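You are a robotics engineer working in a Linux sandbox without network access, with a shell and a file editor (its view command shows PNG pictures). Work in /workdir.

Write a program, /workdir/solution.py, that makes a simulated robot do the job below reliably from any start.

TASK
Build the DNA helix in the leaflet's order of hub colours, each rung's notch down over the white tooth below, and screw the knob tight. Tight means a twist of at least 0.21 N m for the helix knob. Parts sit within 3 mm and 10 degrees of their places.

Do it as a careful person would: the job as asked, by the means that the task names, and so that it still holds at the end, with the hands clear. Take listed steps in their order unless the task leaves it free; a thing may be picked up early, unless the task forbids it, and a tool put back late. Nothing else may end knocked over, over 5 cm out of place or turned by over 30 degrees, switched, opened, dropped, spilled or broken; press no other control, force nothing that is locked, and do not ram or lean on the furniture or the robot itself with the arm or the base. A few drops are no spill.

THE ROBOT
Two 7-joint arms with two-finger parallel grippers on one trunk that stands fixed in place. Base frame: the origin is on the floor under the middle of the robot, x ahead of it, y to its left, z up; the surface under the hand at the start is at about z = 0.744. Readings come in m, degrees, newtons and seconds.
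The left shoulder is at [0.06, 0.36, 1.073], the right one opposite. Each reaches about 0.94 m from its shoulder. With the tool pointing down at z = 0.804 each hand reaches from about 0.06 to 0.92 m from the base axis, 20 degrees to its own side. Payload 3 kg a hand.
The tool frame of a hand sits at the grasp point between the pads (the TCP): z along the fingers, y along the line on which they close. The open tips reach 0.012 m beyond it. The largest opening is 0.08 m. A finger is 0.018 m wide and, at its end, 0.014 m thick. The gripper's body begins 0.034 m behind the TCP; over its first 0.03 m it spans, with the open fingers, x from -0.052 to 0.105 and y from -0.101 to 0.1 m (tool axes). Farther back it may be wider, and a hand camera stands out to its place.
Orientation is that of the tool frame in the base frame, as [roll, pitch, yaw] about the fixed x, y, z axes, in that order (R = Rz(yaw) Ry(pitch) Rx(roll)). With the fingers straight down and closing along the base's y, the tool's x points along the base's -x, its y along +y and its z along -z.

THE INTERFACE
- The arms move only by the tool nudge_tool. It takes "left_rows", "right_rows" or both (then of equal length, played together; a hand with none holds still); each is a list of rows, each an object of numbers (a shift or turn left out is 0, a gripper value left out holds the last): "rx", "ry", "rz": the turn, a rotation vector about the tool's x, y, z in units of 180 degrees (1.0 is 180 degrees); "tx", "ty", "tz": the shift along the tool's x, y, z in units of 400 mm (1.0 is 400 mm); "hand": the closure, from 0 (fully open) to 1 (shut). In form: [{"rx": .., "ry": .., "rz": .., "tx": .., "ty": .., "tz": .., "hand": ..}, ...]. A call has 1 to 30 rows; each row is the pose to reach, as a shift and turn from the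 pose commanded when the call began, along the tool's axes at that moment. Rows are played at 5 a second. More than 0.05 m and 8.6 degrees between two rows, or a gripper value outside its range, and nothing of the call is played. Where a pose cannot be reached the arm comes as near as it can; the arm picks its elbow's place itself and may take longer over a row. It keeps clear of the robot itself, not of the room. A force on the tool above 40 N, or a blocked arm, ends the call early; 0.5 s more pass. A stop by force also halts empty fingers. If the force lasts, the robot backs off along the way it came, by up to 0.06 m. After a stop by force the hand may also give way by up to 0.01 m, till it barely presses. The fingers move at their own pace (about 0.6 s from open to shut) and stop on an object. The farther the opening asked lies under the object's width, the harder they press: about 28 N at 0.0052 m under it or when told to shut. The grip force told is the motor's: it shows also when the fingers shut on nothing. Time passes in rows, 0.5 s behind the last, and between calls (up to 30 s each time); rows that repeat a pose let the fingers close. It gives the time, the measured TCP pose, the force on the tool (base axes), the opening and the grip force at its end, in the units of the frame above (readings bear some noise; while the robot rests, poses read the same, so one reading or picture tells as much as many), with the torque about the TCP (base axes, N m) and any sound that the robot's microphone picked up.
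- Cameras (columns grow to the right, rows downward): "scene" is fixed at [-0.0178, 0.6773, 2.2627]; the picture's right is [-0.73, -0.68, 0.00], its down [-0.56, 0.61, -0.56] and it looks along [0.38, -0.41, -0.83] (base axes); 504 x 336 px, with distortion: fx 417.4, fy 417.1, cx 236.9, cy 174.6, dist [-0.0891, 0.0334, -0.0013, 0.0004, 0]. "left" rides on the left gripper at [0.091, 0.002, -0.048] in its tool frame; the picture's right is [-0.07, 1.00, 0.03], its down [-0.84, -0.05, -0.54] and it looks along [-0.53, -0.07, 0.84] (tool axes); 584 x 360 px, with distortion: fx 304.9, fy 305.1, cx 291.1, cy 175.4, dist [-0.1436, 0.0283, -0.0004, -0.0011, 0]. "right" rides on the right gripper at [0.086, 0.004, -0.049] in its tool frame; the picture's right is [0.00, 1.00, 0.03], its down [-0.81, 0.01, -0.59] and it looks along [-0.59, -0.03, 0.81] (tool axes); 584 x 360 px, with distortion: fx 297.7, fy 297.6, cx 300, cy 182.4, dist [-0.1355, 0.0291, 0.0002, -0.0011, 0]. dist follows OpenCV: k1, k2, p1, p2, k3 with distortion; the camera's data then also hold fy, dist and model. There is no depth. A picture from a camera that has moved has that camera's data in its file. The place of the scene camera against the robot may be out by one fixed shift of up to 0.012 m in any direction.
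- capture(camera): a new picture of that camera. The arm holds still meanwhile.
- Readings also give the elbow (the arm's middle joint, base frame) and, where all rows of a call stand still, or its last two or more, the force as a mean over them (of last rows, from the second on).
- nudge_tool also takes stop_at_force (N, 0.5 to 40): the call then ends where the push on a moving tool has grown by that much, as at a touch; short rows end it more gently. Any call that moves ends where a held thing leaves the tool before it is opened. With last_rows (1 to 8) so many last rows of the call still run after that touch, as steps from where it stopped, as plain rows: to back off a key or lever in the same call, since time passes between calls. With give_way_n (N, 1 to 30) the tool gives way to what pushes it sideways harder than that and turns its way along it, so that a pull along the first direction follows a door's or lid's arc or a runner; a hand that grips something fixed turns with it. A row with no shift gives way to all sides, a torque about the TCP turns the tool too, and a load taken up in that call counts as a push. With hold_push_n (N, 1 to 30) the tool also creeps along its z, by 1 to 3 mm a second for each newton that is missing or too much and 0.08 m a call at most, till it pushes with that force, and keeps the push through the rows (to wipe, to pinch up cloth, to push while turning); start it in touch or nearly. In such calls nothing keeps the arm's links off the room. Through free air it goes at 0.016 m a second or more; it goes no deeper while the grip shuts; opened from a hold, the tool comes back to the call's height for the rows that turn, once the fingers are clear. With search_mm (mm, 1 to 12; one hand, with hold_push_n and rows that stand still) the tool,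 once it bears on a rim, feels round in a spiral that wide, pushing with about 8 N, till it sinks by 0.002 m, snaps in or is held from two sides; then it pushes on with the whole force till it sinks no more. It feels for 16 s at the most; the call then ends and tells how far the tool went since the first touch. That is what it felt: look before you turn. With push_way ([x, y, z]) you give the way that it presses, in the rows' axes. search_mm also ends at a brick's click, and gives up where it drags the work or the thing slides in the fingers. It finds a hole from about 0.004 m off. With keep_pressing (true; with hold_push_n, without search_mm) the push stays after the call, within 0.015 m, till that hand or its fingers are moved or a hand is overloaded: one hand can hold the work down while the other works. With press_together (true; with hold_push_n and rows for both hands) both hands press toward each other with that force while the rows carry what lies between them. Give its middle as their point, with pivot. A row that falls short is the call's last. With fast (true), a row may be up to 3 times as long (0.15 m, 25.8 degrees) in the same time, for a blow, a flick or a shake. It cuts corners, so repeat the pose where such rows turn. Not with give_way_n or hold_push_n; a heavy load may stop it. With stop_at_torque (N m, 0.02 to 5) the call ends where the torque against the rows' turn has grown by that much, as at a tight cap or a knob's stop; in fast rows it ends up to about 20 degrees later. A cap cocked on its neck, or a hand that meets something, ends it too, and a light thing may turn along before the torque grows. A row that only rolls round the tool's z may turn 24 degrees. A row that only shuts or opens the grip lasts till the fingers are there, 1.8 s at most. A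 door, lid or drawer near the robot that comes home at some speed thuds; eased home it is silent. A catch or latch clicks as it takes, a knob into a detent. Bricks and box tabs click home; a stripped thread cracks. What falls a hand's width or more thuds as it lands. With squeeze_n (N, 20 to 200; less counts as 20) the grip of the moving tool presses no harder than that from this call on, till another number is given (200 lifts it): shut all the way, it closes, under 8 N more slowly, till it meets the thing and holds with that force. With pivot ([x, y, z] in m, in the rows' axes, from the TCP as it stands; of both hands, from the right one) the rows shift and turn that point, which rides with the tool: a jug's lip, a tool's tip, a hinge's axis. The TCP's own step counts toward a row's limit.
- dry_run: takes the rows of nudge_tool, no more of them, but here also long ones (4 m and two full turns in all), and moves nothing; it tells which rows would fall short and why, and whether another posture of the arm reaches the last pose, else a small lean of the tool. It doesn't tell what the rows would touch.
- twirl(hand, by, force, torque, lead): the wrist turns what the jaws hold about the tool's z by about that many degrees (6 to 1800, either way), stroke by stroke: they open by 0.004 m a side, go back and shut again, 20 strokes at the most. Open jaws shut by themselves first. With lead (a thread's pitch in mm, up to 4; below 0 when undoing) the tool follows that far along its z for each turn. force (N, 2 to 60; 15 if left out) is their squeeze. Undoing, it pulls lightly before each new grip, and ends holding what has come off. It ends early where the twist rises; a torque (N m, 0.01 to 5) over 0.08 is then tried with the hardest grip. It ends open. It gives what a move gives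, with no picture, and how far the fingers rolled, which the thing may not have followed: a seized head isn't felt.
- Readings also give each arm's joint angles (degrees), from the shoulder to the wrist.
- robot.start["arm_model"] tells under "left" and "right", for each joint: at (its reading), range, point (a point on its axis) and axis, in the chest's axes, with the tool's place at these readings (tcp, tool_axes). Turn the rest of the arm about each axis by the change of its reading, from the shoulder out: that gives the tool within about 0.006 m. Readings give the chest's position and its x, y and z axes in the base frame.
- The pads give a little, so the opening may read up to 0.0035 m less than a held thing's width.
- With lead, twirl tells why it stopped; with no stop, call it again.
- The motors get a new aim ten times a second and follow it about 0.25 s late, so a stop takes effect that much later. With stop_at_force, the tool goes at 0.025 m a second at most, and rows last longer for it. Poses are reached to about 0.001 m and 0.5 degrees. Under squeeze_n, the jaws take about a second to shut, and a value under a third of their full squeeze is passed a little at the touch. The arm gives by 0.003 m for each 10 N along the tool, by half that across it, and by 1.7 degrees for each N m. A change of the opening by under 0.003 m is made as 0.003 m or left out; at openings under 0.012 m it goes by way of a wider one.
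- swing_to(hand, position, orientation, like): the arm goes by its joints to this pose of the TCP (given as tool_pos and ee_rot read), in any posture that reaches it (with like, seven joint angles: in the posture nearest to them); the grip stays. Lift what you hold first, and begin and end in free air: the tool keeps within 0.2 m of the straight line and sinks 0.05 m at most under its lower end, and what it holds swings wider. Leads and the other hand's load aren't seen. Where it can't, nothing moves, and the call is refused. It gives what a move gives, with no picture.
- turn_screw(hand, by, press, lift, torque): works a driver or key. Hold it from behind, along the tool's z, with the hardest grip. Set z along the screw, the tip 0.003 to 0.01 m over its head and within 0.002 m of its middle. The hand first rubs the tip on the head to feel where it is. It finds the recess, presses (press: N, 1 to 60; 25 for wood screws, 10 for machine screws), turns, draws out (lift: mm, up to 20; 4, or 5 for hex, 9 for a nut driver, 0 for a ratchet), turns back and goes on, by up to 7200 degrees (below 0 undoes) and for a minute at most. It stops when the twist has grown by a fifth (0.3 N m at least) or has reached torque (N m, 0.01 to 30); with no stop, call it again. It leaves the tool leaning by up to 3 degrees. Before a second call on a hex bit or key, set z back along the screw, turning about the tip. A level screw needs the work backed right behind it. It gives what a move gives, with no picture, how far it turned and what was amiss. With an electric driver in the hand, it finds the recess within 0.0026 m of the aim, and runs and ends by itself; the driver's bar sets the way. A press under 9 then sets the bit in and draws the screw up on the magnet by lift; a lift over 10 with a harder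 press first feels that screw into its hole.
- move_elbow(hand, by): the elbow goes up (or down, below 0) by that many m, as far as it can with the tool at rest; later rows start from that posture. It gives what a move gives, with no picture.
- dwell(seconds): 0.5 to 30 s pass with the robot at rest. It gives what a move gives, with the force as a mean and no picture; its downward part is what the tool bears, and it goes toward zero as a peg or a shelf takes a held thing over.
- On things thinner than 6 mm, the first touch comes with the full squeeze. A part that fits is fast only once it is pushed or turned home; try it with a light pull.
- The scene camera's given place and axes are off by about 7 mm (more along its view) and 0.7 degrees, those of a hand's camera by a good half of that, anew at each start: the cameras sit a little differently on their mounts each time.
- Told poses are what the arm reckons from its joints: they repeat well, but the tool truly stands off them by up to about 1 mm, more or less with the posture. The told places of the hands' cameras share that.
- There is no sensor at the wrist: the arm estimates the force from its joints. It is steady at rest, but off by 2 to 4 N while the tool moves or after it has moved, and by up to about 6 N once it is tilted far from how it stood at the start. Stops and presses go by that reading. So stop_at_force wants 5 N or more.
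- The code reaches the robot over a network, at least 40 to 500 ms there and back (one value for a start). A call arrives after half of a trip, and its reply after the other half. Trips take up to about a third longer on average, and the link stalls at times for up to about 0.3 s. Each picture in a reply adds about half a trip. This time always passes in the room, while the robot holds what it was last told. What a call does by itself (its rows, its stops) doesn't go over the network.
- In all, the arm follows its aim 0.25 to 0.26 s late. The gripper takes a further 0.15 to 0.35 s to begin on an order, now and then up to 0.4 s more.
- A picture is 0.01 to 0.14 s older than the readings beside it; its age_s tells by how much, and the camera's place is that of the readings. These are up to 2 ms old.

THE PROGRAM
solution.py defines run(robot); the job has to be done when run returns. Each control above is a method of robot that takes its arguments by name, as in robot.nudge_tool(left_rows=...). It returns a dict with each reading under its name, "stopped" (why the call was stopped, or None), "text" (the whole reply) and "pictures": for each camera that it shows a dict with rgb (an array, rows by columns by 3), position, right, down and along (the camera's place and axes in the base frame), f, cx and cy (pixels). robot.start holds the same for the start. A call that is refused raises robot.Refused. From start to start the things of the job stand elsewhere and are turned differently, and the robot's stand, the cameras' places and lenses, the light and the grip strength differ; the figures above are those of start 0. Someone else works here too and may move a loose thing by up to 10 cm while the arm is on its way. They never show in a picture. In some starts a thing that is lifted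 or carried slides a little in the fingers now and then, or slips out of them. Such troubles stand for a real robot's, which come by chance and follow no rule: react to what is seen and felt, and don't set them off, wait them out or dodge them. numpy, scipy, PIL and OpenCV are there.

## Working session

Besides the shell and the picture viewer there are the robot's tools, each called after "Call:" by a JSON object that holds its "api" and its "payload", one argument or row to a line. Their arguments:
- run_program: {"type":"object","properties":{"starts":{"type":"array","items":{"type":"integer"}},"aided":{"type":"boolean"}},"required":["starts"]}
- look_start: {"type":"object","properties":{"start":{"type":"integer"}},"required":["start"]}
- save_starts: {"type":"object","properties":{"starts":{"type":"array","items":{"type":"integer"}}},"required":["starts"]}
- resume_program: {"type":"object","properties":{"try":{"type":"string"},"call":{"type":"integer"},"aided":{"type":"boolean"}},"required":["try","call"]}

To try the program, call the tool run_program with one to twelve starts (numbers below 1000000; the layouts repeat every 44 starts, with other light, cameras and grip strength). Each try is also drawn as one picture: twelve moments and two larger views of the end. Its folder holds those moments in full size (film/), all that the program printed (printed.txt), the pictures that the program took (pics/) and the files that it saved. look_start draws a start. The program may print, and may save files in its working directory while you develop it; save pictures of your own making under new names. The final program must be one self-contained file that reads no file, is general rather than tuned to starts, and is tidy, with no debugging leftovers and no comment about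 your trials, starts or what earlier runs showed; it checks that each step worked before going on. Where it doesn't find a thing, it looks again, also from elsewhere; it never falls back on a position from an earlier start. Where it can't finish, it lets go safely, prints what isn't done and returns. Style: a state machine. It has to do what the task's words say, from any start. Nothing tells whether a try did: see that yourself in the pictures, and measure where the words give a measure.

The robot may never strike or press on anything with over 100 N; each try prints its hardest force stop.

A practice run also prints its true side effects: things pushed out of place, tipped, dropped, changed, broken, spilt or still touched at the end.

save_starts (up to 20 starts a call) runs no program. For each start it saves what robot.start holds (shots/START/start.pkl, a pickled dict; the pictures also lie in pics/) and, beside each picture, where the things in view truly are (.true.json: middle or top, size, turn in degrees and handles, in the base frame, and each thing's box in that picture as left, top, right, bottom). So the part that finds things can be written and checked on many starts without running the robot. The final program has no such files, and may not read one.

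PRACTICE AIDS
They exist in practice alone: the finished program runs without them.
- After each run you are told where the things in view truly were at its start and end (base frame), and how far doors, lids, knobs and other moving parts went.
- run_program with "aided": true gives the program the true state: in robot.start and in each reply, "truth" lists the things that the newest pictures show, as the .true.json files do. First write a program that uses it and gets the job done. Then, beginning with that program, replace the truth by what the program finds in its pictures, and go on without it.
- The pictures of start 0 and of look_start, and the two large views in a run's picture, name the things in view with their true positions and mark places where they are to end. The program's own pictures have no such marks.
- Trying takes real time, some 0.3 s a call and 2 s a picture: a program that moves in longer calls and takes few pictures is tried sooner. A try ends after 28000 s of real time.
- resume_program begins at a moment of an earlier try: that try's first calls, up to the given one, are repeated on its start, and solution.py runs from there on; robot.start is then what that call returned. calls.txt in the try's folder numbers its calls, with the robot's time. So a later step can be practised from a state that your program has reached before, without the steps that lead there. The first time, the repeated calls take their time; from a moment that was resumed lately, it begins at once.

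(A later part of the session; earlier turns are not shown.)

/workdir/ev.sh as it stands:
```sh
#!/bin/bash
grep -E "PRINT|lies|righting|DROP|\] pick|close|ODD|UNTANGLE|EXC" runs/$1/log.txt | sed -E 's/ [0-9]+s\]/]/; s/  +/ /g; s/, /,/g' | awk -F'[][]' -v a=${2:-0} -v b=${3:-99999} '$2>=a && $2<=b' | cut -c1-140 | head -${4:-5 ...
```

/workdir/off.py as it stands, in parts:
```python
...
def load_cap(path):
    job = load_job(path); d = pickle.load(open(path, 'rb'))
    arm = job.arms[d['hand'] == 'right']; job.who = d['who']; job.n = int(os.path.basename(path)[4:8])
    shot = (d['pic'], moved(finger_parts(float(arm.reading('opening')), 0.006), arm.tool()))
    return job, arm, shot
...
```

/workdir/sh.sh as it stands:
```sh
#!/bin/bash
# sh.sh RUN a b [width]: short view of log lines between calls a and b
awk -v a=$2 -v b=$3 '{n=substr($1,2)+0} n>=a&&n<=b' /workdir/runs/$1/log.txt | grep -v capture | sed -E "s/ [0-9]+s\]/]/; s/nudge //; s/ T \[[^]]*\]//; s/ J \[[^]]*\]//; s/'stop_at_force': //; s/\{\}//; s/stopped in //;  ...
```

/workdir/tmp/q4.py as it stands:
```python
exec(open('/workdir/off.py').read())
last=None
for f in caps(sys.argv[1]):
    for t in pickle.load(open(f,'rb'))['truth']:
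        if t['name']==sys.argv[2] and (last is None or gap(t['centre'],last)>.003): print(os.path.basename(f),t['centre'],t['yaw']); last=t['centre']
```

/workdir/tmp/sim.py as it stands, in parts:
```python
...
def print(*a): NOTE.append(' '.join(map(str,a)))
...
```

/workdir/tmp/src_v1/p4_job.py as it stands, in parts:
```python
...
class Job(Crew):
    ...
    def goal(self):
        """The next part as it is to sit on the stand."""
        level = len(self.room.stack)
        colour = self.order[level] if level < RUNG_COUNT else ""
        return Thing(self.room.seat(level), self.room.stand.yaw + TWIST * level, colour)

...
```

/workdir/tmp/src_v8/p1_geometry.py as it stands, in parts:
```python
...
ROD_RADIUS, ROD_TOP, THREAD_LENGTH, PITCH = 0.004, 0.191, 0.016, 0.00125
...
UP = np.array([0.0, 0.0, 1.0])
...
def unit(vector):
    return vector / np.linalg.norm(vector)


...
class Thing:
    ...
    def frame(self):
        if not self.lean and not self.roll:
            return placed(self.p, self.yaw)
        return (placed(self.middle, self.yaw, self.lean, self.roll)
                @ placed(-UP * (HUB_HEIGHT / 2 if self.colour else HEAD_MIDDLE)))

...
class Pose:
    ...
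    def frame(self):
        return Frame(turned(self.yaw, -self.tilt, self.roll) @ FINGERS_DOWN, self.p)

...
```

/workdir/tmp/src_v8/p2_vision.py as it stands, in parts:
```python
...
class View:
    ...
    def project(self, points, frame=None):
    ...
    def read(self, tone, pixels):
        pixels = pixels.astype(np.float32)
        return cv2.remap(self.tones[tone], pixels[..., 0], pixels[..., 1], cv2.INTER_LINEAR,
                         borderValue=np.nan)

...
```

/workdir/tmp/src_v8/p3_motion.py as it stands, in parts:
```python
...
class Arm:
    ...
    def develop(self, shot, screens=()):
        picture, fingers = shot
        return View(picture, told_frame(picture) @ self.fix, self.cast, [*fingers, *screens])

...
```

```bash
cd /workdir; awk '{n=substr($1,2)+0} n>=911&&n<=945' runs/039_start186/log.txt | grep -v capture | sed -E 's/ F \[[^]]*\] T \[[^]]*\]//' | cut -c1-190 | head -50; grep -h -B2 -A4 "twirl" runs/039_start{30,34,38,181}/log.txt | grep -E "twirl|nudge" | sed -E 's/ F \[[^]]*\] T \[[^]]*\]//; s/\{.*\}//' | cut -c1-150 | head -40
```

```text
[911 1686s]     nudge r 18 {'stop_at_force': 8.0} [0.5989, -0.1384, 0.9421] [179.9, 0.0, -112.9] op 0.0499 J [37, 16, -15, 119, 6, 46, -49]  
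[912 1688s]     nudge r 1 {} [0.5985, -0.1382, 0.9421] [179.9, 0.0, -112.9] op 0.0308 J [37, 16, -15, 119, 6, 46, -48]  
[913 1689s]     nudge r 1 {} [0.5985, -0.1382, 0.9421] [179.9, 0.0, -112.9] op 0.0308 J [37, 16, -15, 119, 6, 46, -48]  
[914 1690s]     nudge r 1 {} [0.5986, -0.1382, 0.9423] [179.9, 0.0, -112.9] op 0.0497 J [37, 16, -15, 119, 6, 46, -48]  
[915 1692s]     nudge r 1 {} [0.5985, -0.1382, 0.9421] [179.9, 0.0, -112.9] op 0.0497 J [37, 16, -15, 119, 6, 46, -48]  
[916 1759s]     twirl r 0 {'hand': 'right', 'by': 1440.0, 'lead': 1.25, 'force': 8} [0.5988, -0.1377, 0.9384] [-179.7, -0.7, 66.5] op 0.048 J [71, 24, -51, 118, 25, 49, 119]  
[916 1759s]      TEXT fingers rolled: 1080.0 | strokes: 7
[917 1824s]     twirl r 0 {'hand': 'right', 'by': 1079.5036054582174, 'lead': 1.25, 'force': 8} [0.5987, -0.1379, 0.9354] [-179.7, -1.1, 66.3] op 0.0475 J [71, 24, -51, 119, 26, 48, 118]  
[917 1824s]      TEXT fingers rolled: 900.0 | strokes: 6
[918 1842s]     twirl r 0 {'hand': 'right', 'by': 179.5036054582174, 'lead': 1.25, 'force': 8} [0.5989, -0.1372, 0.9345] [-179.8, -1.2, 66.2] op 0.0475 J [70, 24, -50, 119, 26, 48, 119]  
[918 1842s]      TEXT fingers rolled: 180.0 | strokes: 2
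[919 1844s]     nudge r 1 {} [0.5989, -0.1372, 0.9345] [-179.8, -1.2, 66.2] op 0.0506 J [70, 24, -50, 119, 26, 48, 119]  
[920 1845s]     nudge r 1 {} [0.5989, -0.1372, 0.9345] [-179.8, -1.2, 66.2] op 0.0506 J [70, 24, -50, 119, 26, 48, 119]  
[921 1847s]     nudge r 27 {} [0.598, -0.1379, 0.9864] [-180.0, -1.1, 39.2] op 0.0506 J [87, 99, -110, 112, 92, 111, 119]  
[922 1848s]     nudge r 2 {} [0.5982, -0.138, 0.9863] [-179.9, -1.1, 39.1] op 0.0506 J [87, 99, -110, 112, 92, 111, 119]  
[923 1850s]     move_ r 0 {'hand': 'right', 'by': 0.3} [0.5983, -0.138, 0.9862] [-179.9, -1.1, 39.1] op 0.0506 J [89, 93, -107, 112, 88, 106, 119]  
[924 1851s]     nudge r 22 {} [0.5983, -0.138, 0.9863] [-179.9, -1.1, 39.1] op 0.0506 J [89, 93, -107, 112, 88, 106, 119]  
[925 1852s]     nudge r 2 {} [0.5983, -0.138, 0.9863] [-179.9, -1.1, 39.1] op 0.0506 J [89, 93, -107, 112, 88, 106, 119]  
[926 1853s]     move_ r 0 {'hand': 'right', 'by': 0.3} [0.5983, -0.138, 0.9863] [-179.9, -1.1, 39.1] op 0.0506 J [89, 93, -107, 112, 88, 106, 119]  
[927 1854s]     nudge r 22 {} [0.5983, -0.138, 0.9863] [-179.9, -1.1, 39.1] op 0.0506 J [89, 93, -107, 112, 88, 106, 119]  
[928 1856s]     nudge r 2 {} [0.5983, -0.138, 0.9863] [-179.9, -1.1, 39.1] op 0.0506 J [89, 93, -107, 112, 88, 106, 119]  
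[929 1857s]     move_ r 0 {'hand': 'right', 'by': 0.3} [0.5983, -0.138, 0.9863] [-179.9, -1.1, 39.1] op 0.0506 J [89, 93, -107, 112, 88, 106, 119]  
[929 1857s] PRINT RUN_DOWN: the right arm does not get to [ 0.598 -0.138  0.992]
[929 1857s] STATE recover level 10
[930 1858s]     nudge l 2 {'stop_at_force': 8.0} [0.3789, 0.4501, 1.0705] [180.0, -0.1, -179.9] op 0.0801 J [0, -41, -14, 155, -10, 65, -7]  
[931 1860s]     nudge r 2 {'stop_at_force': 8.0} [0.5983, -0.138, 0.9863] [-179.9, -1.1, 39.1] op 0.0506 J [89, 93, -107, 112, 88, 106, 119]  
[932 1861s]     nudge r 30 {} [0.5983, -0.138, 0.9863] [-179.9, -1.1, 39.1] op 0.0506 J [89, 93, -107, 112, 88, 106, 119]  
[933 1862s]     nudge r 1 {} [0.5983, -0.138, 0.9863] [-179.9, -1.1, 39.1] op 0.0506 J [89, 93, -107, 112, 88, 106, 119]  
[934 1863s]     nudge r 2 {} [0.5983, -0.138, 0.9863] [-179.9, -1.1, 39.1] op 0.0506 J [89, 93, -107, 112, 88, 106, 119]  
[935 1864s]     move_ r 0 {'hand': 'right', 'by': 0.3} [0.5983, -0.138, 0.9863] [-179.9, -1.1, 39.1] op 0.0506 J [89, 93, -107, 112, 88, 106, 119]  
[936 1869s]     nudge r 20 {} [0.3804, -0.4504, 1.0714] [180.0, -0.4, -179.9] op 0.0506 J [102, 65, -130, 151, 44, 85, -56]  
[937 1871s]     move_ r 0 {'hand': 'right', 'by': 0.3} [0.381, -0.4504, 1.0716] [-179.9, -0.5, -180.0] op 0.0506 J [142, 42, -160, 154, 14, 67, -28]  
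[938 1872s]     nudge r 2 {} [0.3809, -0.4504, 1.0716] [-179.9, -0.5, -180.0] op 0.0506 J [142, 42, -159, 154, 14, 67, -28]  
[939 1879s]     swing r 0 {'hand': 'right', 'position': [0.38, -0.45, 1.0707], 'orientation': [180.0, 0.0, 180.0], 'like': [np.float64(-15.708637829015748), -30.0, 0.0, 150.0, 0.0, 60.0, np.
[939 1879s] UNTANGLE right
[939 1879s] STATE survey level 10
[940 1882s]     nudge l 10 {} [0.5602, 0.1699, 1.1153] [-179.9, -18.0, -179.9] op 0.0801 J [15, 7, 4, 101, 5, 89, 18]  
[941 1883s]     nudge l 1 {} [0.5601, 0.1702, 1.1154] [-179.9, -18.0, -179.9] op 0.0801 J [15, 7, 4, 101, 5, 89, 18]  
[943 1886s]     nudge l 4 {} [0.6397, 0.1703, 1.1148] [179.9, -3.1, 180.0] op 0.0801 J [15, 11, 3, 97, 0, 75, 18]  
[944 1887s]     nudge l 1 {} [0.6396, 0.1701, 1.1152] [179.9, -3.0, 180.0] op 0.0801 J [15, 11, 3, 97, 0, 75, 18]  
[953 1707s]     nudge r 1  [0.6658, -0.0367, 0.9443] [-179.9, -0.3, -107.1] op 0.0499 J [11, 33, 20, 92, -14, 57, -37]  
[954 1708s]     nudge r 1  [0.6658, -0.0368, 0.9443] [-179.9, -0.3, -107.1] op 0.0499 J [11, 33, 20, 92, -14, 57, -37]  
[955 1773s]     twirl r 0  [0.6659, -0.0369, 0.9399] [-179.4, -0.6, 102.5] op 0.0482 J [34, 32, -7, 93, 5, 56, 102]  
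[956 1836s]     twirl r 0  [0.666, -0.0362, 0.9365] [179.8, -0.1, 102.2] op 0.0482 J [35, 32, -8, 93, 5, 55, 103]  
[957 1888s]     twirl r 0  [0.6666, -0.0362, 0.9353] [-180.0, 0.8, -133.2] op 0.0482 J [17, 32, 13, 94, -8, 54, -14] STOP it turns too hard, or the st
[958 1889s]     nudge r 1  [0.6666, -0.0362, 0.9353] [-180.0, 0.8, -133.2] op 0.051 J [17, 32, 13, 94, -8, 54, -14]  
[959 1890s]     nudge r 1  [0.6666, -0.0362, 0.9353] [-180.0, 0.8, -133.2] op 0.051 J [17, 32, 13, 94, -8, 54, -14]  
[960 1893s]     nudge r 7  [0.6654, -0.0369, 0.9945] [179.9, 0.2, -107.0] op 0.051 J [14, 29, 18, 90, -10, 62, -39]  
[1070 1628s]     nudge r 1  [0.5896, -0.0686, 0.9357] [-179.9, -0.2, -106.2] op 0.05 J [54, 21, -27, 114, 12, 48, -53]  
[1071 1629s]     nudge r 1  [0.5896, -0.0686, 0.9358] [-179.9, -0.2, -106.2] op 0.05 J [54, 21, -27, 114, 12, 48, -53]  
[1072 1693s]     twirl r 0  [0.5899, -0.0678, 0.9313] [-179.6, 0.4, 72.9] op 0.0479 J [73, 28, -48, 113, 26, 51, 119]  
[1073 1754s]     twirl r 0  [0.5899, -0.0675, 0.929] [-179.4, 0.2, 72.1] op 0.0479 J [73, 28, -48, 113, 27, 51, 119]  
[1074 1777s]     twirl r 0  [0.59, -0.0682, 0.9283] [-179.9, -0.1, 122.0] op 0.0479 J [63, 24, -36, 114, 19, 48, 74]  
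[1075 1778s]     nudge r 1  [0.59, -0.0682, 0.9284] [-179.9, -0.1, 122.0] op 0.0508 J [63, 24, -36, 114, 19, 48, 74]  
[1076 1779s]     nudge r 1  [0.5901, -0.0682, 0.9284] [-179.9, -0.1, 122.0] op 0.0508 J [63, 24, -36, 114, 19, 48, 74]  
[1077 1784s]     nudge r 21  [0.5898, -0.0679, 0.9865] [179.6, -0.2, -105.9] op 0.0508 J [45, 16, -18, 112, 6, 54, -49]  
[1264 2170s]     nudge l 1  [0.7258, 0.0066, 0.9476] [-180.0, 0.4, 106.9] op 0.0502 J [26, 45, 3, 70, -2, 65, -44]  
[1265 2171s]     nudge l 1  [0.7258, 0.0066, 0.9476] [-180.0, 0.4, 106.9] op 0.0502 J [26, 45, 3, 70, -2, 65, -44]  
[1266 2235s]     twirl l 0  [0.7257, 0.0069, 0.9448] [-179.7, 0.6, -54.0] op 0.0482 J [6, 51, 35, 68, -29, 70, -193]  
[1267 2298s]     twirl l 0  [0.7262, 0.0073, 0.9415] [-179.3, 0.4, -54.8] op 0.0482 J [5, 51, 36, 68, -30, 69, -193]  
[1268 2323s]     twirl l 0  [0.7252, 0.0074, 0.941] [-179.3, -0.1, -34.8] op 0.0482 J [7, 50, 33, 69, -27, 68, -174]  
[1269 2324s]     nudge l 1  [0.7252, 0.0073, 0.941] [-179.3, -0.1, -34.8] op 0.0482 J [7, 50, 33, 69, -27, 68, -174]  
[1270 2324s]     nudge l 1  [0.7252, 0.0073, 0.941] [-179.3, -0.1, -34.8] op 0.0482 J [7, 50, 33, 69, -27, 68, -174]  
[1271 2330s]     nudge l 22  [0.726, 0.007, 0.997] [-179.9, 0.1, 107.2] op 0.0482 J [20, 43, 12, 66, -9, 72, -41]  
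[763 1285s]     nudge r 1  [0.6214, -0.1337, 0.9353] [179.9, -0.1, -113.0] op 0.0503 J [6, 20, 17, 114, -8, 47, -40]  
[764 1286s]     nudge r 1  [0.6212, -0.1337, 0.9351] [179.9, -0.2, -113.0] op 0.0503 J [6, 20, 17, 114, -8, 47, -40]  
[765 1351s]     twirl r 0  [0.6211, -0.133, 0.9316] [179.8, 0.0, 96.8] op 0.0475 J [27, 19, -5, 114, 2, 46, 104]  
[766 1415s]     twirl r 0  [0.621, -0.1329, 0.9279] [-179.7, 0.1, 96.6] op 0.0477 J [27, 20, -6, 114, 3, 46, 104]  
[767 1443s]     twirl r 0  [0.6203, -0.1331, 0.9273] [179.7, -0.1, -137.4] op 0.0477 J [10, 20, 12, 114, -6, 46, -17]  
[768 1444s]     nudge r 1  [0.6203, -0.1331, 0.9273] [179.7, -0.1, -137.4] op 0.0507 J [10, 20, 12, 114, -6, 46, -17]  
[769 1446s]     nudge r 1  [0.6202, -0.1331, 0.9273] [179.7, -0.1, -137.4] op 0.0507 J [10, 20, 12, 114, -6, 46, -17]  
[770 1448s]     nudge r 7  [0.6216, -0.1325, 0.9854] [-179.7, -0.3, -113.1] op 0.0507 J [8, 16, 16, 112, -6, 53, -41]  
```

```bash
cd /workdir; cat src/p1_geometry.py; python tmp/q4.py 039_start192 "helix stand"
```

```text
"""Builds the DNA helix in the leaflet's order and screws the knob tight.

Each rung is fetched from its tray and laid on the bare table, taken again by one bar with
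the hand leaning away from the hub (so that the hand passes the rod), lined up over the rod
while the other hand's camera watches, and led all the way down on to the tooth below.
Lengths are in metres, angles in degrees, and places in the base frame unless told otherwise.
"""
from collections import Counter, deque, namedtuple
from dataclasses import dataclass, field, replace
from enum import Enum, auto
from functools import cached_property, lru_cache
from heapq import heappop, heappush
from itertools import count, islice, product

import cv2
import numpy as np
from scipy.ndimage import gaussian_filter1d, maximum_filter1d
from scipy.optimize import least_squares
from scipy.spatial.transform import Rotation

# ---------------------------------------------------------------------------- the kit
# A rung's own frame: origin under the hub, the bar of the hub's colour along -x, the notch
# along -y. The stand's frame is that of the lowest rung, at the height of the table.
RUNG_COUNT = 10
TWIST, NOTCH = 36.0, -90.0
HUB_RADIUS, HUB_HEIGHT, HOLE_RADIUS = 0.016, 0.015, 0.0045
BAR_ROOT, BAR_END, BAR_HALF, BAR_LOW, BAR_HIGH = 0.0155, 0.049, 0.0056, 0.002, 0.0116
RUNG_HALF, CAP_ORBIT, CAP_HALF = 0.058, 0.053, 0.0165
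TOOTH_ORBIT, TOOTH_HEIGHT = 0.012, 0.004
BASE_RADIUS, BASE_HEIGHT, COLLAR_TOP = 0.0648, 0.0145, 0.026
ROD_RADIUS, ROD_TOP, THREAD_LENGTH, PITCH = 0.004, 0.191, 0.016, 0.00125
KNOB_RADIUS, KNOB_HEIGHT, STEM_RADIUS, STEM_HEIGHT = 0.016, 0.021, 0.007, 0.007
HEAD_RADIUS, HEAD_MIDDLE, FALLEN_LEAN = 0.0146, 0.014, 44.0
TRAY_HALF, TRAY_FLOOR, TRAY_RIM, TRAY_WALL = (0.155, 0.1125), 0.004, 0.016, 0.003
SHEET_WIDTH, SHEET_LEAN = 0.42, 28.0
HEADER_HEIGHT, HEADER_END, LETTER_SIZE = 0.2545, 0.18, 0.00784
PARTNER = {"red": "green", "green": "red", "blue": "yellow", "yellow": "blue"}
# For each paint: its hue, how far off that it still counts, and its chroma in poor light.
PAINTS = {"red": (33.0, 40.0, 0.22), "yellow": (78.0, 40.0, 0.22),
          "green": (157.0, 60.0, 0.18), "blue": (251.0, 60.0, 0.21)}
TRAY_HUE = 72.0

# ---------------------------------------------------------------------------- geometry
UP = np.array([0.0, 0.0, 1.0])
FINGERS_DOWN = np.diag([-1.0, 1.0, -1.0])


def wrap(angle):
    return (angle + 180.0) % 360.0 - 180.0


def unit(vector):
    return vector / np.linalg.norm(vector)


def heading(angle):
    """The level unit vector(s) at this bearing."""
    angle = np.radians(angle)
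    return np.stack([np.cos(angle), np.sin(angle), np.zeros_like(angle)], axis=-1)


def bearing(vector):
    return np.degrees(np.arctan2(vector[1], vector[0]))


def gap(a, b):
    """The level distance between two points."""
    return float(np.hypot(a[0] - b[0], a[1] - b[1]))


def turned(yaw=0.0, pitch=0.0, roll=0.0):
    """Rz(yaw) Ry(pitch) Rx(roll)."""
    angles = np.radians([yaw, pitch, roll])
    (cz, cy, cx), (sz, sy, sx) = np.cos(angles), np.sin(angles)
    return np.array([[cz * cy, cz * sy * sx - sz * cx, cz * sy * cx + sz * sx],
                     [sz * cy, sz * sy * sx + cz * cx, sz * sy * cx - cz * sx],
                     [-sy, cy * sx, cy * cx]])


class Frame(namedtuple("Frame", "R p")):
    """A rigid placement: axes as the columns of R, origin p."""

    def __call__(self, points):
        return np.asarray(points) @ self.R.T + self.p

    def __matmul__(self, inner):
        return Frame(self.R @ inner.R, self(inner.p))

    def inverse(self):
        return Frame(self.R.T, -self.R.T @ self.p)

    def offset(self, other):
        """How far the two frames lie apart, a degree counting as 1.5 mm."""
        turn = np.degrees(Rotation.from_matrix(self.R.T @ other.R).magnitude())
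        return max(np.linalg.norm(self.p - other.p), 0.0015 * turn)


def placed(p, yaw=0.0, pitch=0.0, roll=0.0):
    return Frame(turned(yaw, pitch, roll), np.asarray(p, float))


@dataclass(eq=False)
class Thing:
    """Something at rest: p is the point under its middle, as low as it reaches. A fallen thing
    may lean about its y and roll about its x."""
    p: np.ndarray
    yaw: float = 0.0
    colour: str = ""
    lean: float = 0.0
    roll: float = 0.0

    @property
    def frame(self):
        if not self.lean and not self.roll:
            return placed(self.p, self.yaw)
        return (placed(self.middle, self.yaw, self.lean, self.roll)
                @ placed(-UP * (HUB_HEIGHT / 2 if self.colour else HEAD_MIDDLE)))

    @property
    def middle(self):
        """The middle of a rung's hub, or of the knob's head."""
        *level, cosine = turned(0.0, self.lean, self.roll)[:, 2]
        sine = np.hypot(*level)
        if self.colour:
            return self.p + UP * (HUB_RADIUS * sine + HUB_HEIGHT / 2 * abs(cosine))
        return self.p + UP * max(STEM_RADIUS * sine + HEAD_MIDDLE * cosine,
                                 HEAD_RADIUS * sine + (HEAD_MIDDLE - STEM_HEIGHT) * abs(cosine))

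    @property
    def fallen(self):
        """The angle by which it has fallen over; 0 if it would come to rest upright."""
        angle = self.roll if self.colour else self.lean
        return angle if abs(angle) > 25.0 else 0.0

    def around(self, middle):
        return replace(self, p=self.p + middle - self.middle)

    def tipped(self, angle):
        """The same thing if it had fallen over by this angle."""
        return replace(self, lean=0.0, roll=angle) if self.colour else replace(self, lean=angle)

    @property
    def name(self):
        return f"{self.colour} rung" if self.colour else "knob"

    def is_like(self, other):
        """Whether both are sightings of the same thing. A fallen rung may lie across another."""
        alike = self.colour == other.colour and abs(wrap(self.yaw - other.yaw)) < 25.0
        return gap(self.p, other.p) < (0.028 if alike else 0.01)

    def turnings(self):
        """All ways to tell how it lies; there are several for the knob, as it is round."""
        if self.colour:
            return [self]
        if self.lean % 180:
            return [self, replace(self, yaw=self.yaw + 180.0, lean=-self.lean)]
        return [replace(self, yaw=yaw) for yaw in range(0, 360, 20)]


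@dataclass(frozen=True, eq=False)
class Pose:
    """A place of the TCP. At yaw 0 the hand's camera looks along +x; a positive tilt swings
    the fingers forward, which brings the camera down. Yaw counts on past a half turn."""
    p: np.ndarray
    yaw: float
    tilt: float = 0.0
    roll: float = 0.0

    @staticmethod
    def of(frame, near):
        """The pose of a tool's frame, with its yaw counted near the one given."""
        angles = Rotation.from_matrix(frame.R @ FINGERS_DOWN).as_euler("ZYX", degrees=True)
        return Pose(frame.p, near + wrap(angles[0] - near), -angles[1], angles[2])

    @cached_property
    def frame(self):
        return Frame(turned(self.yaw, -self.tilt, self.roll) @ FINGERS_DOWN, self.p)

    def shifted(self, shift):
        return replace(self, p=self.p + shift)

    def at_height(self, z):
        return self.shifted(UP * (z - self.p[2]))

    def backed_off(self, distance):
        return self.shifted(-self.frame.R[:, 2] * distance)

    def towards(self, goal, step, turn):
        """Evenly spaced poses up to the goal, no more than step and turn apart."""
        swing = np.array([goal.yaw - self.yaw, goal.tilt - self.tilt, goal.roll - self.roll])
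        shift = goal.p - self.p
        steps = int(np.ceil(max(np.linalg.norm(shift) / step, np.linalg.norm(swing) / turn, 1)))
        start = np.array([self.yaw, self.tilt, self.roll])
        return [Pose(self.p + shift * share, *(start + swing * share))
                for share in np.arange(1, steps + 1) / steps]
cap_0005_survey_left.pkl [0.735, -0.246, 0.838] 76.0
```

```bash
cd /workdir; ./sh.sh 039_start192 812 835 190; ./ev.sh 039_start192 800 2000 20
```

```text
[812] r 14 {6.0} [0.7017,-0.2716,0.9494] [179.9,27.0,-141.3] F [2.2,-1.1,0.6] op 0.0114 STOP row 11 force on the tool changed by as much as was asked; the 
[813] r 8 {6.0} [0.7026,-0.2711,0.9494] [179.7,26.6,-141.3] F [2.0,-0.4,-0.6] op 0.0114 STOP row 5 force on the tool changed by as much as was asked; the 
[814] r 4 [0.7031,-0.2695,0.9576] [-179.8,26.7,-141.6] F [2.2,-1.4,-1.3] op 0.0114 
[815] r 14 {6.0} [0.7033,-0.2694,0.9485] [-179.7,27.2,-141.5] F [2.3,-0.2,-1.7] op 0.0114 STOP row 12 force on the tool changed by as much as was asked; the 
[816] r 7 {6.0} [0.7037,-0.2697,0.9486] [179.8,27.1,-141.8] F [2.5,-1.3,-0.6] op 0.0114 STOP row 5 force on the tool changed by as much as was asked; the 
[817] r 4 [0.7041,-0.2706,0.9572] [180.0,26.5,-141.7] F [0.9,-0.1,0.4] op 0.0114 
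[818] r 14 {6.0} [0.7045,-0.2711,0.9473] [-179.9,27.3,-141.6] F [3.2,-0.4,0.0] op 0.0114 STOP row 14 force on the tool changed by as much as was asked; the 
[819] r 6 {6.0} [0.7049,-0.2713,0.9468] [179.9,27.4,-141.5] F [2.9,-0.7,-0.5] op 0.0114 STOP row 6 force on the tool changed by as much as was asked; the 
[820] r 5 [0.7024,-0.2686,0.9572] [-179.9,26.9,-141.4] F [2.3,0.6,-0.2] op 0.0114 
[821] r 14 {6.0} [0.7023,-0.2693,0.9469] [-179.8,27.3,-141.4] F [2.2,0.0,0.6] op 0.0114 STOP row 13 force on the tool changed by as much as was asked; the 
[822] r 6 {6.0} [0.7024,-0.2691,0.9466] [-179.8,27.2,-141.4] F [1.5,-1.0,6.0] op 0.0114 
[822] feel_in 33 True [0. 1.]
[823] l 1 [0.7136,-0.1116,1.0713] [-179.8,31.9,98.4] F [2.4,-0.4,2.3] op 0.0281 
[824] fit sight_held d [ 0. -0. 3.5] [ 0. -3.8 -0. ] sup 0.74 97 | at [ 0.7302 -0.247 0.9342] 38.5 true [0.73,-0.247,0.943] yaw 39.0 tilt 4 z [0.929,0.957]
[825] r 2 [0.703,-0.2687,0.9478] [-179.9,24.7,-141.3] F [-1.4,-1.7,5.5] op 0.0114 
[826] r 4 [0.7027,-0.2688,0.9424] [-179.8,24.8,-141.3] F [0.4,-0.2,6.5] op 0.0114 
[827] r 2 [0.7028,-0.2688,0.9423] [-179.8,24.8,-141.3] F [0.6,-0.2,6.5] op 0.0114 
[828] r 2 [0.7026,-0.269,0.9391] [179.8,24.5,-141.7] F [1.4,1.4,6.8] op 0.0114 
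[829] r 8 {6.0} [0.7036,-0.2688,0.9318] [179.9,24.6,-141.8] F [2.8,2.4,7.9] op 0.0114 
[829] feel_in 11 True [0. 0.]
[830] r 2 {8.0} [0.7048,-0.2688,0.9272] [179.9,24.6,-142.0] F [5.0,0.4,8.0] op 0.0114 
[831] r 10 {6.0} [0.7061,-0.2681,0.9213] [179.9,24.8,-141.9] F [8.3,0.2,10.6] op 0.0114 
[832] r 1 [0.7059,-0.2681,0.9211] [179.9,24.7,-142.0] F [2.7,-0.7,-0.3] op 0.0266 
[833] r 1 [0.706,-0.2682,0.9212] [179.9,24.7,-142.0] F [2.6,-0.7,-0.2] op 0.0266 
[834] r 8 [0.6791,-0.288,0.9819] [179.6,24.1,-142.1] F [1.8,1.0,-1.6] op 0.0262 
[834] STATE check_rung level 9
[835] r 10 [0.3807,-0.4499,1.0744] [-179.7,0.0,-179.9] F [1.7,0.3,-1.3] op 0.0262 
[800] pick True right w 0.0114 tilt 27.0 op 0.026 cost 0.0 true [0.523,-0.118,0.802] yaw -45.0 tilt 0 z [0.792,0.811]
[857] PRINT CHECK_RUNG: the yellow rung is not to be seen on the rod
[874] ODD helix rung [0.505,-0.282,0.75] yaw -98.0 tilt 171 z [0.734,0.766]
[890] ODD helix rung [0.505,-0.282,0.75] yaw -98.0 tilt 171 z [0.734,0.766]
[904] ODD helix rung [0.505,-0.282,0.75] yaw -98.0 tilt 171 z [0.734,0.766]
[917] lies 4 0.64 [ 0.5038 -0.2818 0.7529] -96 -3.3 -174.8 letters 0.93
[917] close yellow [ 0.5038 -0.2818 0.7437] -96.3 -3 -175 true [0.505,-0.282,0.75] yaw -98.0 tilt 171 z [0.734,0.766]
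[917] righting ('right',27,-58,-90,array([ 0.0526,-0.0215,-0.0006]))
[929] pick True right w 0.008 tilt -147.81324244995483 op 0.024 cost 0.0 true [0.507,-0.282,0.8] yaw -100.0 tilt 171 z [0.784,0.816]
[951] lies 4 0.67 [ 0.5332 -0.1152 0.7495] 116 0.1 -0.6 letters 2.36
[951] close yellow [ 0.5332 -0.1152 0.7427] 115.6 0 0 true [0.533,-0.115,0.752] yaw 116.0 tilt 0 z [0.743,0.762]
[962] pick True right w 0.0114 tilt 27.0 op 0.026 cost 0.0 true [0.534,-0.115,0.802] yaw 116.0 tilt 0 z [0.793,0.812]
[1000] close [ 0.7646 -0.514 0.7467] -0.1 0 0 true [0.765,-0.514,0.757] yaw -112.0 tilt 0 z [0.746,0.767]
[1014] pick True right w 0.031 tilt 0.0 op 0.05 cost 0.0 true [0.765,-0.514,0.807] yaw -112.0 tilt 0 z [0.796,0.817]
[1156] UNTANGLE right
[1176] UNTANGLE right
[1176] PRINT The helix is built,and the knob took a twist of 0.30 N m.
```

```bash
cd /workdir; grep -n "def rod_offset" -A32 src/p2_vision.py; ls runs/039_start40/cap_075*; cat off.py | head -60
```

```text
483:def rod_offset(view, foot, low):
484-    """The level direction across the line of sight, and how far the rod (above the height low)
485-    stands off the foot in that direction; None for that if its two edges do not show."""
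486-    across = unit(np.cross(UP, foot - view.frame.p))
487-    step = 0.0002
488-    shifts = np.arange(-0.012, 0.012, step)
489-    heights = np.linspace(max(low, ROD_TOP - 0.08), ROD_TOP - 0.003, 50)
490-    points = foot + shifts[:, None] * across + heights[:, None, None] * UP
491-    pixel = gap(foot, view.frame.p) / view.focal[0]
492-    edge = np.linalg.norm(view.sample("any", points + across * pixel / 2)
493-                          - view.sample("any", points - across * pixel / 2), axis=2)
494-    rows = np.isfinite(edge).all(axis=1)
495-    if rows.sum() < 8:
496-        return across, None
497-    profile = np.tanh(edge[rows] / 0.3).mean(axis=0)
498-    radius = round(ROD_RADIUS / step)
499-    beyond = np.maximum(np.roll(profile, radius + 12), np.roll(profile, -radius - 12))
500-    score = np.sqrt(np.roll(profile, radius) * np.roll(profile, -radius)) - beyond / 2
501-    score[np.abs(shifts) > 0.005] = 0.0
502-    return across, shifts[np.argmax(score)] if score.max() > 0.08 else None
503-
504-
505-def fit_mounts(sightings):
506-    """From (camera number, view, rung) for many views: how each of the two cameras truly sits
507-    against the place that its views assume. None if the views are too few or disagree."""
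508-    hubs, rows = [], []
509-    for camera, view, rung in sightings:
510-        same = [number for number, hub in enumerate(hubs)
511-                if hub.colour == rung.colour and gap(hub.p, rung.p) < 0.025]
512-        if not same:
513-            hubs.append(rung)
514-        rows.append((camera, view, same[0] if same else len(hubs) - 1,
515-                     view.project(rung.p + UP * HUB_HEIGHT)))
runs/039_start40/cap_0754_align_left.pkl
runs/039_start40/cap_0756_align_right.pkl
# offline: rebuild a Job from a pickled state
exec(open('/workdir/vt.py').read())
def _dec(v, arms=None):
    if isinstance(v, list): return [_dec(x, arms) for x in v]
    if isinstance(v, tuple) and v and isinstance(v[0], str):
        k = v[0]
        if k == 'Arm': return arms[v[1] == 'right']
        if k == 'State': return State[v[1]]
        if k == 'Frame': return Frame(v[1], v[2])
        if k == 'Pose': return Pose(*v[1:])
        if k in ('Thing', 'Grip', 'Room'): return globals()[k](**{a: _dec(b, arms) for a, b in v[1].items()})
    return v
def load_job(path):
    d = pickle.load(open(path, 'rb'))
    job = Job.__new__(Job); arms = [Arm.__new__(Arm), Arm.__new__(Arm)]
    for a, s in zip(arms, d['arms']):
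        a.failed_poses = []; a.__dict__.update({k: _dec(v, arms) for k, v in s.items()}); a.readings = d['readings']
    job.wary = False; job.lost_at = None; job.missed_at = []; job.looked_in_vain = []
    job.__dict__.update({k: _dec(v, arms) for k, v in d['job'].items()}); job.arms = arms; job.truth = d['truth']
    return job
from PIL import Image
def load_shot(job, path, opening=0.08):
    pic = json.load(open(path[:-4] + '.json')); pic['rgb'] = np.array(Image.open(path).convert('RGB'))
    arm = job.arms['right' in os.path.basename(path)]
    tool = told_frame(pic) @ arm.mount.inverse()
    return arm, (pic, moved(finger_parts(opening, 0.006), tool))
def load_view(job, path, screens=(), opening=0.08):
    arm, shot = load_shot(job, path, opening); return arm.develop(shot, screens)

def load_cap(path):
    job = load_job(path); d = pickle.load(open(path, 'rb'))
    arm = job.arms[d['hand'] == 'right']; job.who = d['who']; job.n = int(os.path.basename(path)[4:8])
    shot = (d['pic'], moved(finger_parts(float(arm.reading('opening')), 0.006), arm.tool()))
    return job, arm, shot
def caps(run, pat='*'): return sorted(glob.glob(f'/workdir/runs/{run}/cap_*_{pat}.pkl'))
def near_truth(job, p, name='helix rung'):
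    T = [t for t in job.truth if t['name'] == name]
    return min(T, key=lambda t: np.linalg.norm(np.array(t['centre']) - p - UP * .009)) if T else None
```

```bash
cd /workdir; ./sh.sh 039_start192 800 812 190; grep -h "sight_held" runs/039_*/log.txt | sed -E 's/.*d \[([^]]*)\] \[([^]]*)\] sup ([0-9.]+) ([0-9]+).*/\1 \2 \3/' | awk '{print $3}' | sort -n | uniq -c | awk '{printf "%s:%s ", $2, $1}'; echo; grep -h "feel_in 33" runs/03[0-9]_*/log.txt | sed -E 's/.*feel_in 33//; s/-0\./0./g; s/ +/ /g; s/\[ /[/' | sort | uniq -c | sort -rn; ls runs/039_start192/cap_08[0-2]*
```

```text
[800] r 6 [0.4976,-0.0931,0.8085] [179.9,27.0,134.8] F [1.7,0.6,-3.1] op 0.0114 
[800] pick True right w 0.0114 tilt 27.0 op 0.026 cost 0.0 true [0.523,-0.118,0.802] yaw -45.0 tilt 0 z [0.792,0.811]
[800] STATE align level 9
[801] r 17 [0.7067,-0.2691,0.9773] [179.9,27.0,-141.6] F [1.6,0.6,0.1] op 0.0114 
[802] r 4 [0.7065,-0.2686,0.9576] [179.9,27.0,-141.6] F [3.4,-1.0,1.0] op 0.0114 
[803] l 18 [0.7137,-0.1123,1.0708] [-179.8,31.9,98.4] F [2.0,-3.1,3.2] op 0.0281 
[804] l 1 [0.7138,-0.1116,1.0712] [-179.8,31.9,98.4] F [2.0,-2.9,3.1] op 0.0281 
[805] fit sight_held d [-0.5 -0. 0.5] [0. 0.3 0. ] sup 0.71 103 | at [ 0.7339 -0.2468 0.9421] 38.4 true [0.734,-0.247,0.951] yaw 39.0 tilt 0 z [0.941,0.96]
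[805] rod [ 0.9914 0.1307 -0. ] -5.0
[806] r 1 [0.7066,-0.2685,0.9577] [179.9,27.0,-141.6] F [3.6,-0.4,1.3] op 0.0114 
[807] rod [-0.6191 0.7853 0. ] 0.0
[807] STATE thread level 9
[808] r 3 [0.7029,-0.2713,0.957] [179.9,27.0,-141.6] F [2.2,-0.2,-0.6] op 0.0114 
[809] r 14 {6.0} [0.7033,-0.2715,0.9491] [180.0,27.5,-141.5] F [1.4,-1.4,-1.4] op 0.0114 STOP row 12 force on the tool changed by as much as was asked; the 
[810] r 8 {6.0} [0.7032,-0.2712,0.9492] [-179.8,27.3,-141.7] F [2.7,-0.7,0.8] op 0.0114 STOP row 4 force on the tool changed by as much as was asked; the 
[811] r 4 [0.7018,-0.2718,0.9578] [179.8,26.6,-141.3] F [3.2,-0.5,0.1] op 0.0114 
[812] r 14 {6.0} [0.7017,-0.2716,0.9494] [179.9,27.0,-141.3] F [2.2,-1.1,0.6] op 0.0114 STOP row 11 force on the tool changed by as much as was asked; the 
-4.2:1 -3.5:1 -3.2:1 -3.1:1 -3.:2 -2.6:1 -2.3:1 -2.1:2 -2.:1 -1.9:2 -1.8:2 -1.7:6 -1.6:1 -1.5:5 -1.4:12 -1.3:6 -1.2:6 -1.1:10 -1.:8 -0.9:6 -0.8:7 -0.7:8 -0.6:10 -0.5:14 -0.4:17 -0.3:10 -0.2:12 -0.1:19 -0.:8 0.:5 0.1:13 0.2:8 0.3:8 0.4:10 0.5:7 0.6:8 0.7:4 0.8:7 0.9:3 1.:2 1.1:4 1.3:1 1.4:6 1.6:2 1.7:1 3.1:1 3.5:1 
    355  True [0. 0.]
     10  True [1. 0.]
      5  True [-1. 0.]
      2  True [0. 1.]
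      1  True [-2. 0.]
      1  False [4. 0.]
runs/039_start192/cap_0805_align_left.pkl
runs/039_start192/cap_0807_align_right.pkl
runs/039_start192/cap_0824_thread_left.pkl
```

```bash
cd /workdir; cat > tmp/ro.py <<'E'
exec(open('/workdir/off.py').read())
ims=[]
for f in sys.argv[1:]:
    job,arm,shot=load_cap(f); v=arm.develop(shot)
    st=[t for t in job.truth if t['name']=='helix stand'][0]
    foot=job.room.stand.p
    c=v.project(foot+UP*(ROD_TOP-0.005)); x,y=int(c[0]),int(c[1])
    im=np.pad(shot[0]['rgb'],((60,60),(60,60),(0,0)))[y+60-45:y+60+45,x+60-45:x+60+45]
    im=cv2.resize(im,None,fx=6,fy=6,interpolation=cv2.INTER_CUBIC)
    across=unit(np.cross(UP,foot-v.frame.p)); low=job.goal.p[2]-job.room.table+0.006
    for s in (-1,1):
        for h in (low,ROD_TOP-.003):
            q=(v.project(foot+across*s*ROD_RADIUS+UP*h)-(x-45,y-45)+.5)*6
            cv2.circle(im,(int(q[0]),int(q[1])),2,(255,0,255),-1)
    ims.append(im); print(foot,st['centre'],low)
Image.fromarray(np.hstack(ims)).save('/workdir/tmp/v.png')
E
python tmp/ro.py runs/039_start192/cap_0805_align_left.pkl runs/039_start192/cap_0807_align_right.pkl runs/039_start40/cap_0756_align_right.pkl
```

```text
[ 0.7343 -0.246   0.7427] [0.735, -0.246, 0.838] 0.16700000000000004
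[ 0.7343 -0.246   0.7427] [0.735, -0.246, 0.838] 0.16700000000000004
[ 0.5649 -0.1147  0.7302] [0.565, -0.114, 0.825] 0.18199999999999994
```

View /workdir/tmp/v.png

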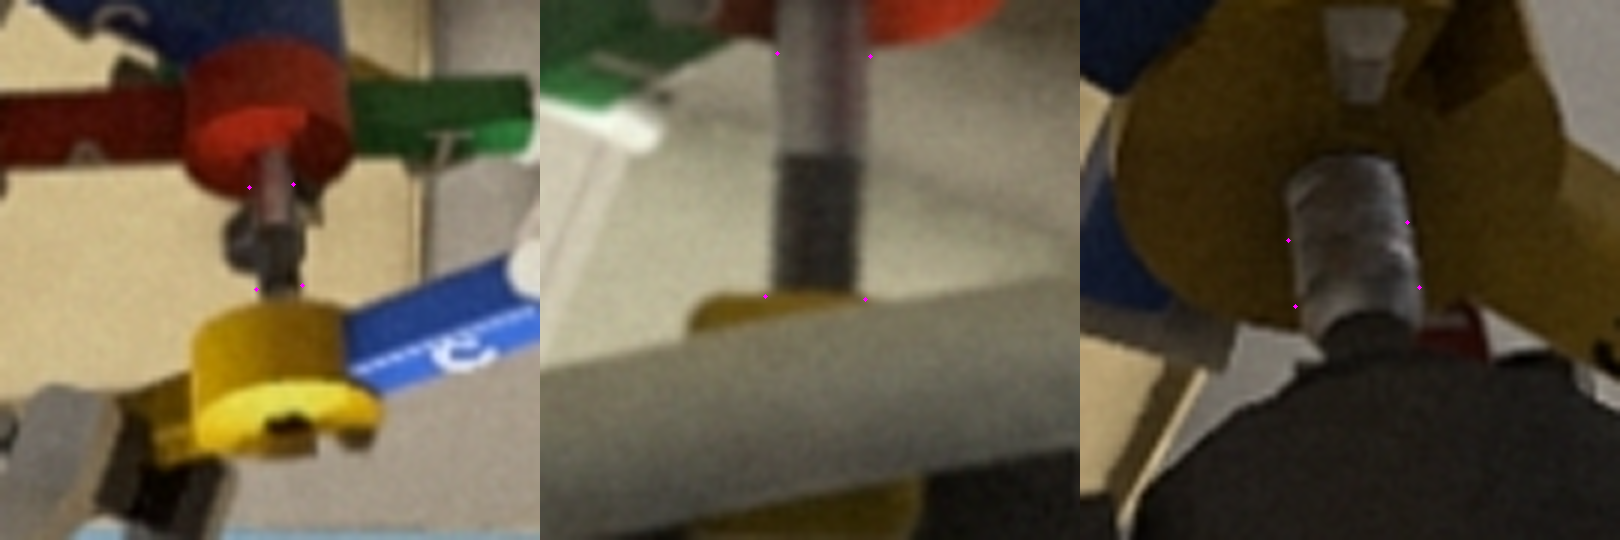

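```bash
cd /workdir; grep -h "\] rod " runs/0[23][0-9]_*/log.txt | awk '{print $NF}' | sort -n | uniq -c | awk '{printf "%s:%s ", $2, $1}'; echo
cat > tmp/q6.py <<'E'
import re,glob,numpy as np
out=[]
for f in sorted(glob.glob('/workdir/runs/03[0-9]_*/log.txt')):
    table=None; state=''; lev=0
    for l in open(f):
        m=re.search(r'\] table \w+ ([0-9.]+)',l)
        if m: table=float(m[1])
        m=re.search(r'STATE (\w+) level (\d+)',l)
        if m: state,lev=m[1],int(m[2])
        if state=='thread' and 'sight_held' in l and table:
            z=float(re.search(r'at \[([^]]*)\]',l)[1].split()[2])
            out.append((round((z-table-.191)*1000,1),lev,f.split('/')[3],l.split(']')[0]))
r=sorted(o for o in out if o[1]<10); k=sorted(o for o in out if o[1]==10)
print(len(r),np.percentile([o[0] for o in r],[0,5,50,95,99])); print(r[-6:]); print([o[0] for o in k])
E
python tmp/q6.py
```

```text
-5.0:1 -3.8:2 -3.4:3 -3.2:1 -2.8:2 -2.4:2 -2.2:1 -2.0:1 -1.8:3 -1.6:5 -1.4:4 -1.2:17 -1.0:21 -0.8:30 -0.6:60 -0.4:89 -0.2:163 0.0:197 None:1 0.2:163 0.4:75 0.6:62 0.8:31 1.0:15 1.2:6 1.4:2 1.6:1 1.8:4 2.0:1 2.2:2 2.6:1 3.0:1 4.0:1 
339 [-11.1    -9.31   -7.3    -5.3    -2.466]
[(-3.6, 6, '039_start192', '[521 879s'), (-2.9, 0, '035_start99', '[173 264s'), (-2.2, 7, '035_start34', '[669 1015s'), (-1.7, 5, '034_start22', '[616 1078s'), (-1.6, 6, '039_start208', '[490 798s'), (0.5, 9, '039_start192', '[824 1388s')]
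[-9.1, -9.0, -8.9, -8.8, -8.8, -8.5, -8.4, -8.3, -8.1, -8.1, -8.0, -8.0, -7.6, -7.6, -7.5, -7.4, -7.2, -7.0, -7.0, -6.9, -6.7, -6.7, -6.6, -6.5, -6.4, -6.4, -6.4, -6.2, -6.0, -5.9, -5.8, -5.2]
```

```bash
cd /workdir; ./sh.sh 039_start208 482 498 150 | cut -c1-150; echo; grep -H "\] rod " runs/0[23][0-9]_*/log.txt | awk '{v=$NF; if (v!="None" && (v>2.1||v<-2.1)) print $1,$NF}' | sed 's/runs\///; s/\/log.txt//' | tr '\n' ' '
```

```text
[482] r 17 [0.7696,-0.2115,1.0324] [-179.9,31.9,-66.3] F [-0.2,0.3,0.3] op 0.0799 
[483] r 1 [0.7695,-0.2115,1.0325] [-179.9,31.9,-66.4] F [-0.3,0.3,0.5] op 0.0799 
[484] fit sight_held d [-0.6 0. -0.5] [ 0. -0.1 -0. ] sup 0.71 105 | at [ 0.702 -0.071 0.936] 68.8 true [0.703,-0.07,0.946] yaw 69.0 tilt 1 z [0.936,0
[484] rod [-0.9183 -0.3958 0. ] -0.8
[485] l 1 [0.715,-0.0373,0.9526] [179.9,27.0,68.8] F [-1.9,-0.8,-0.2] op 0.0115 
[486] rod [ 0.9307 -0.3658 0. ] 0.2
[486] STATE thread level 6
[487] l 3 [0.7157,-0.036,0.9526] [179.9,27.0,68.8] F [-0.9,0.2,0.1] op 0.0115 
[488] l 14 {6.0} [0.7158,-0.0365,0.941] [179.7,27.4,68.7] F [-0.8,-2.9,3.3] op 0.0115 
[488] feel_in 33 True [0. 0.]
[489] r 1 [0.7694,-0.2115,1.0325] [-179.9,31.9,-66.3] F [-0.3,0.3,0.5] op 0.0799 
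[490] fit sight_held d [-0.1 0. 1.4] [ 0. 2.2 -0. ] sup 0.66 98 | at [ 0.7029 -0.0699 0.9265] 68.8 true [0.703,-0.069,0.936] yaw 69.0 tilt 2 z [0.924,
[491] l 2 [0.7159,-0.0373,0.942] [-179.9,25.0,68.5] F [-2.2,-2.0,2.2] op 0.0115 
[492] l 4 [0.7156,-0.037,0.9334] [-179.8,24.8,68.6] F [-1.3,-1.2,1.7] op 0.0115 
[493] l 8 {6.0} [0.7155,-0.0373,0.925] [-179.8,24.8,68.7] F [-2.3,-0.8,-0.6] op 0.0115 
[493] feel_in 11 True [0. 0.]
[494] l 11 {8.0} [0.7152,-0.0374,0.8773] [-179.9,24.7,68.7] F [-0.5,1.0,1.4] op 0.0115 
[495] l 10 {6.0} [0.7154,-0.0374,0.8696] [-179.9,24.7,68.7] F [-0.6,-0.5,-0.4] op 0.0115 
[496] l 1 [0.7154,-0.0373,0.8696] [-179.9,24.7,68.7] F [-0.7,-0.6,-0.2] op 0.0264 
[497] l 1 [0.7153,-0.0373,0.8696] [-179.9,24.7,68.7] F [-0.6,-0.7,-0.3] op 0.0264 
[498] l 8 [0.7268,-0.0079,0.9381] [-179.9,24.7,68.7] F [-1.3,-0.7,0.2] op 0.0264 
[498] STATE check_rung level 6

024_start6:[172 -3.8 024_start6:[258 -3.2 024_start6:[517 -3.8 024_start6:[577 -2.8 024_start6:[640 -3.4 024_start6:[721 -3.4 024_start6:[872 -3.4 024_start6:[951 -2.8 024_start6:[1018 2.6 034_start20:[816 2.2 035_start26:[526 2.2 035_start34:[1012 -2.4 035_start36:[1149 3.0 035_start39:[859 -2.2 039_start192:[805 -5.0 039_start192:[969 4.0 039_start34:[1023 -2.4 
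```

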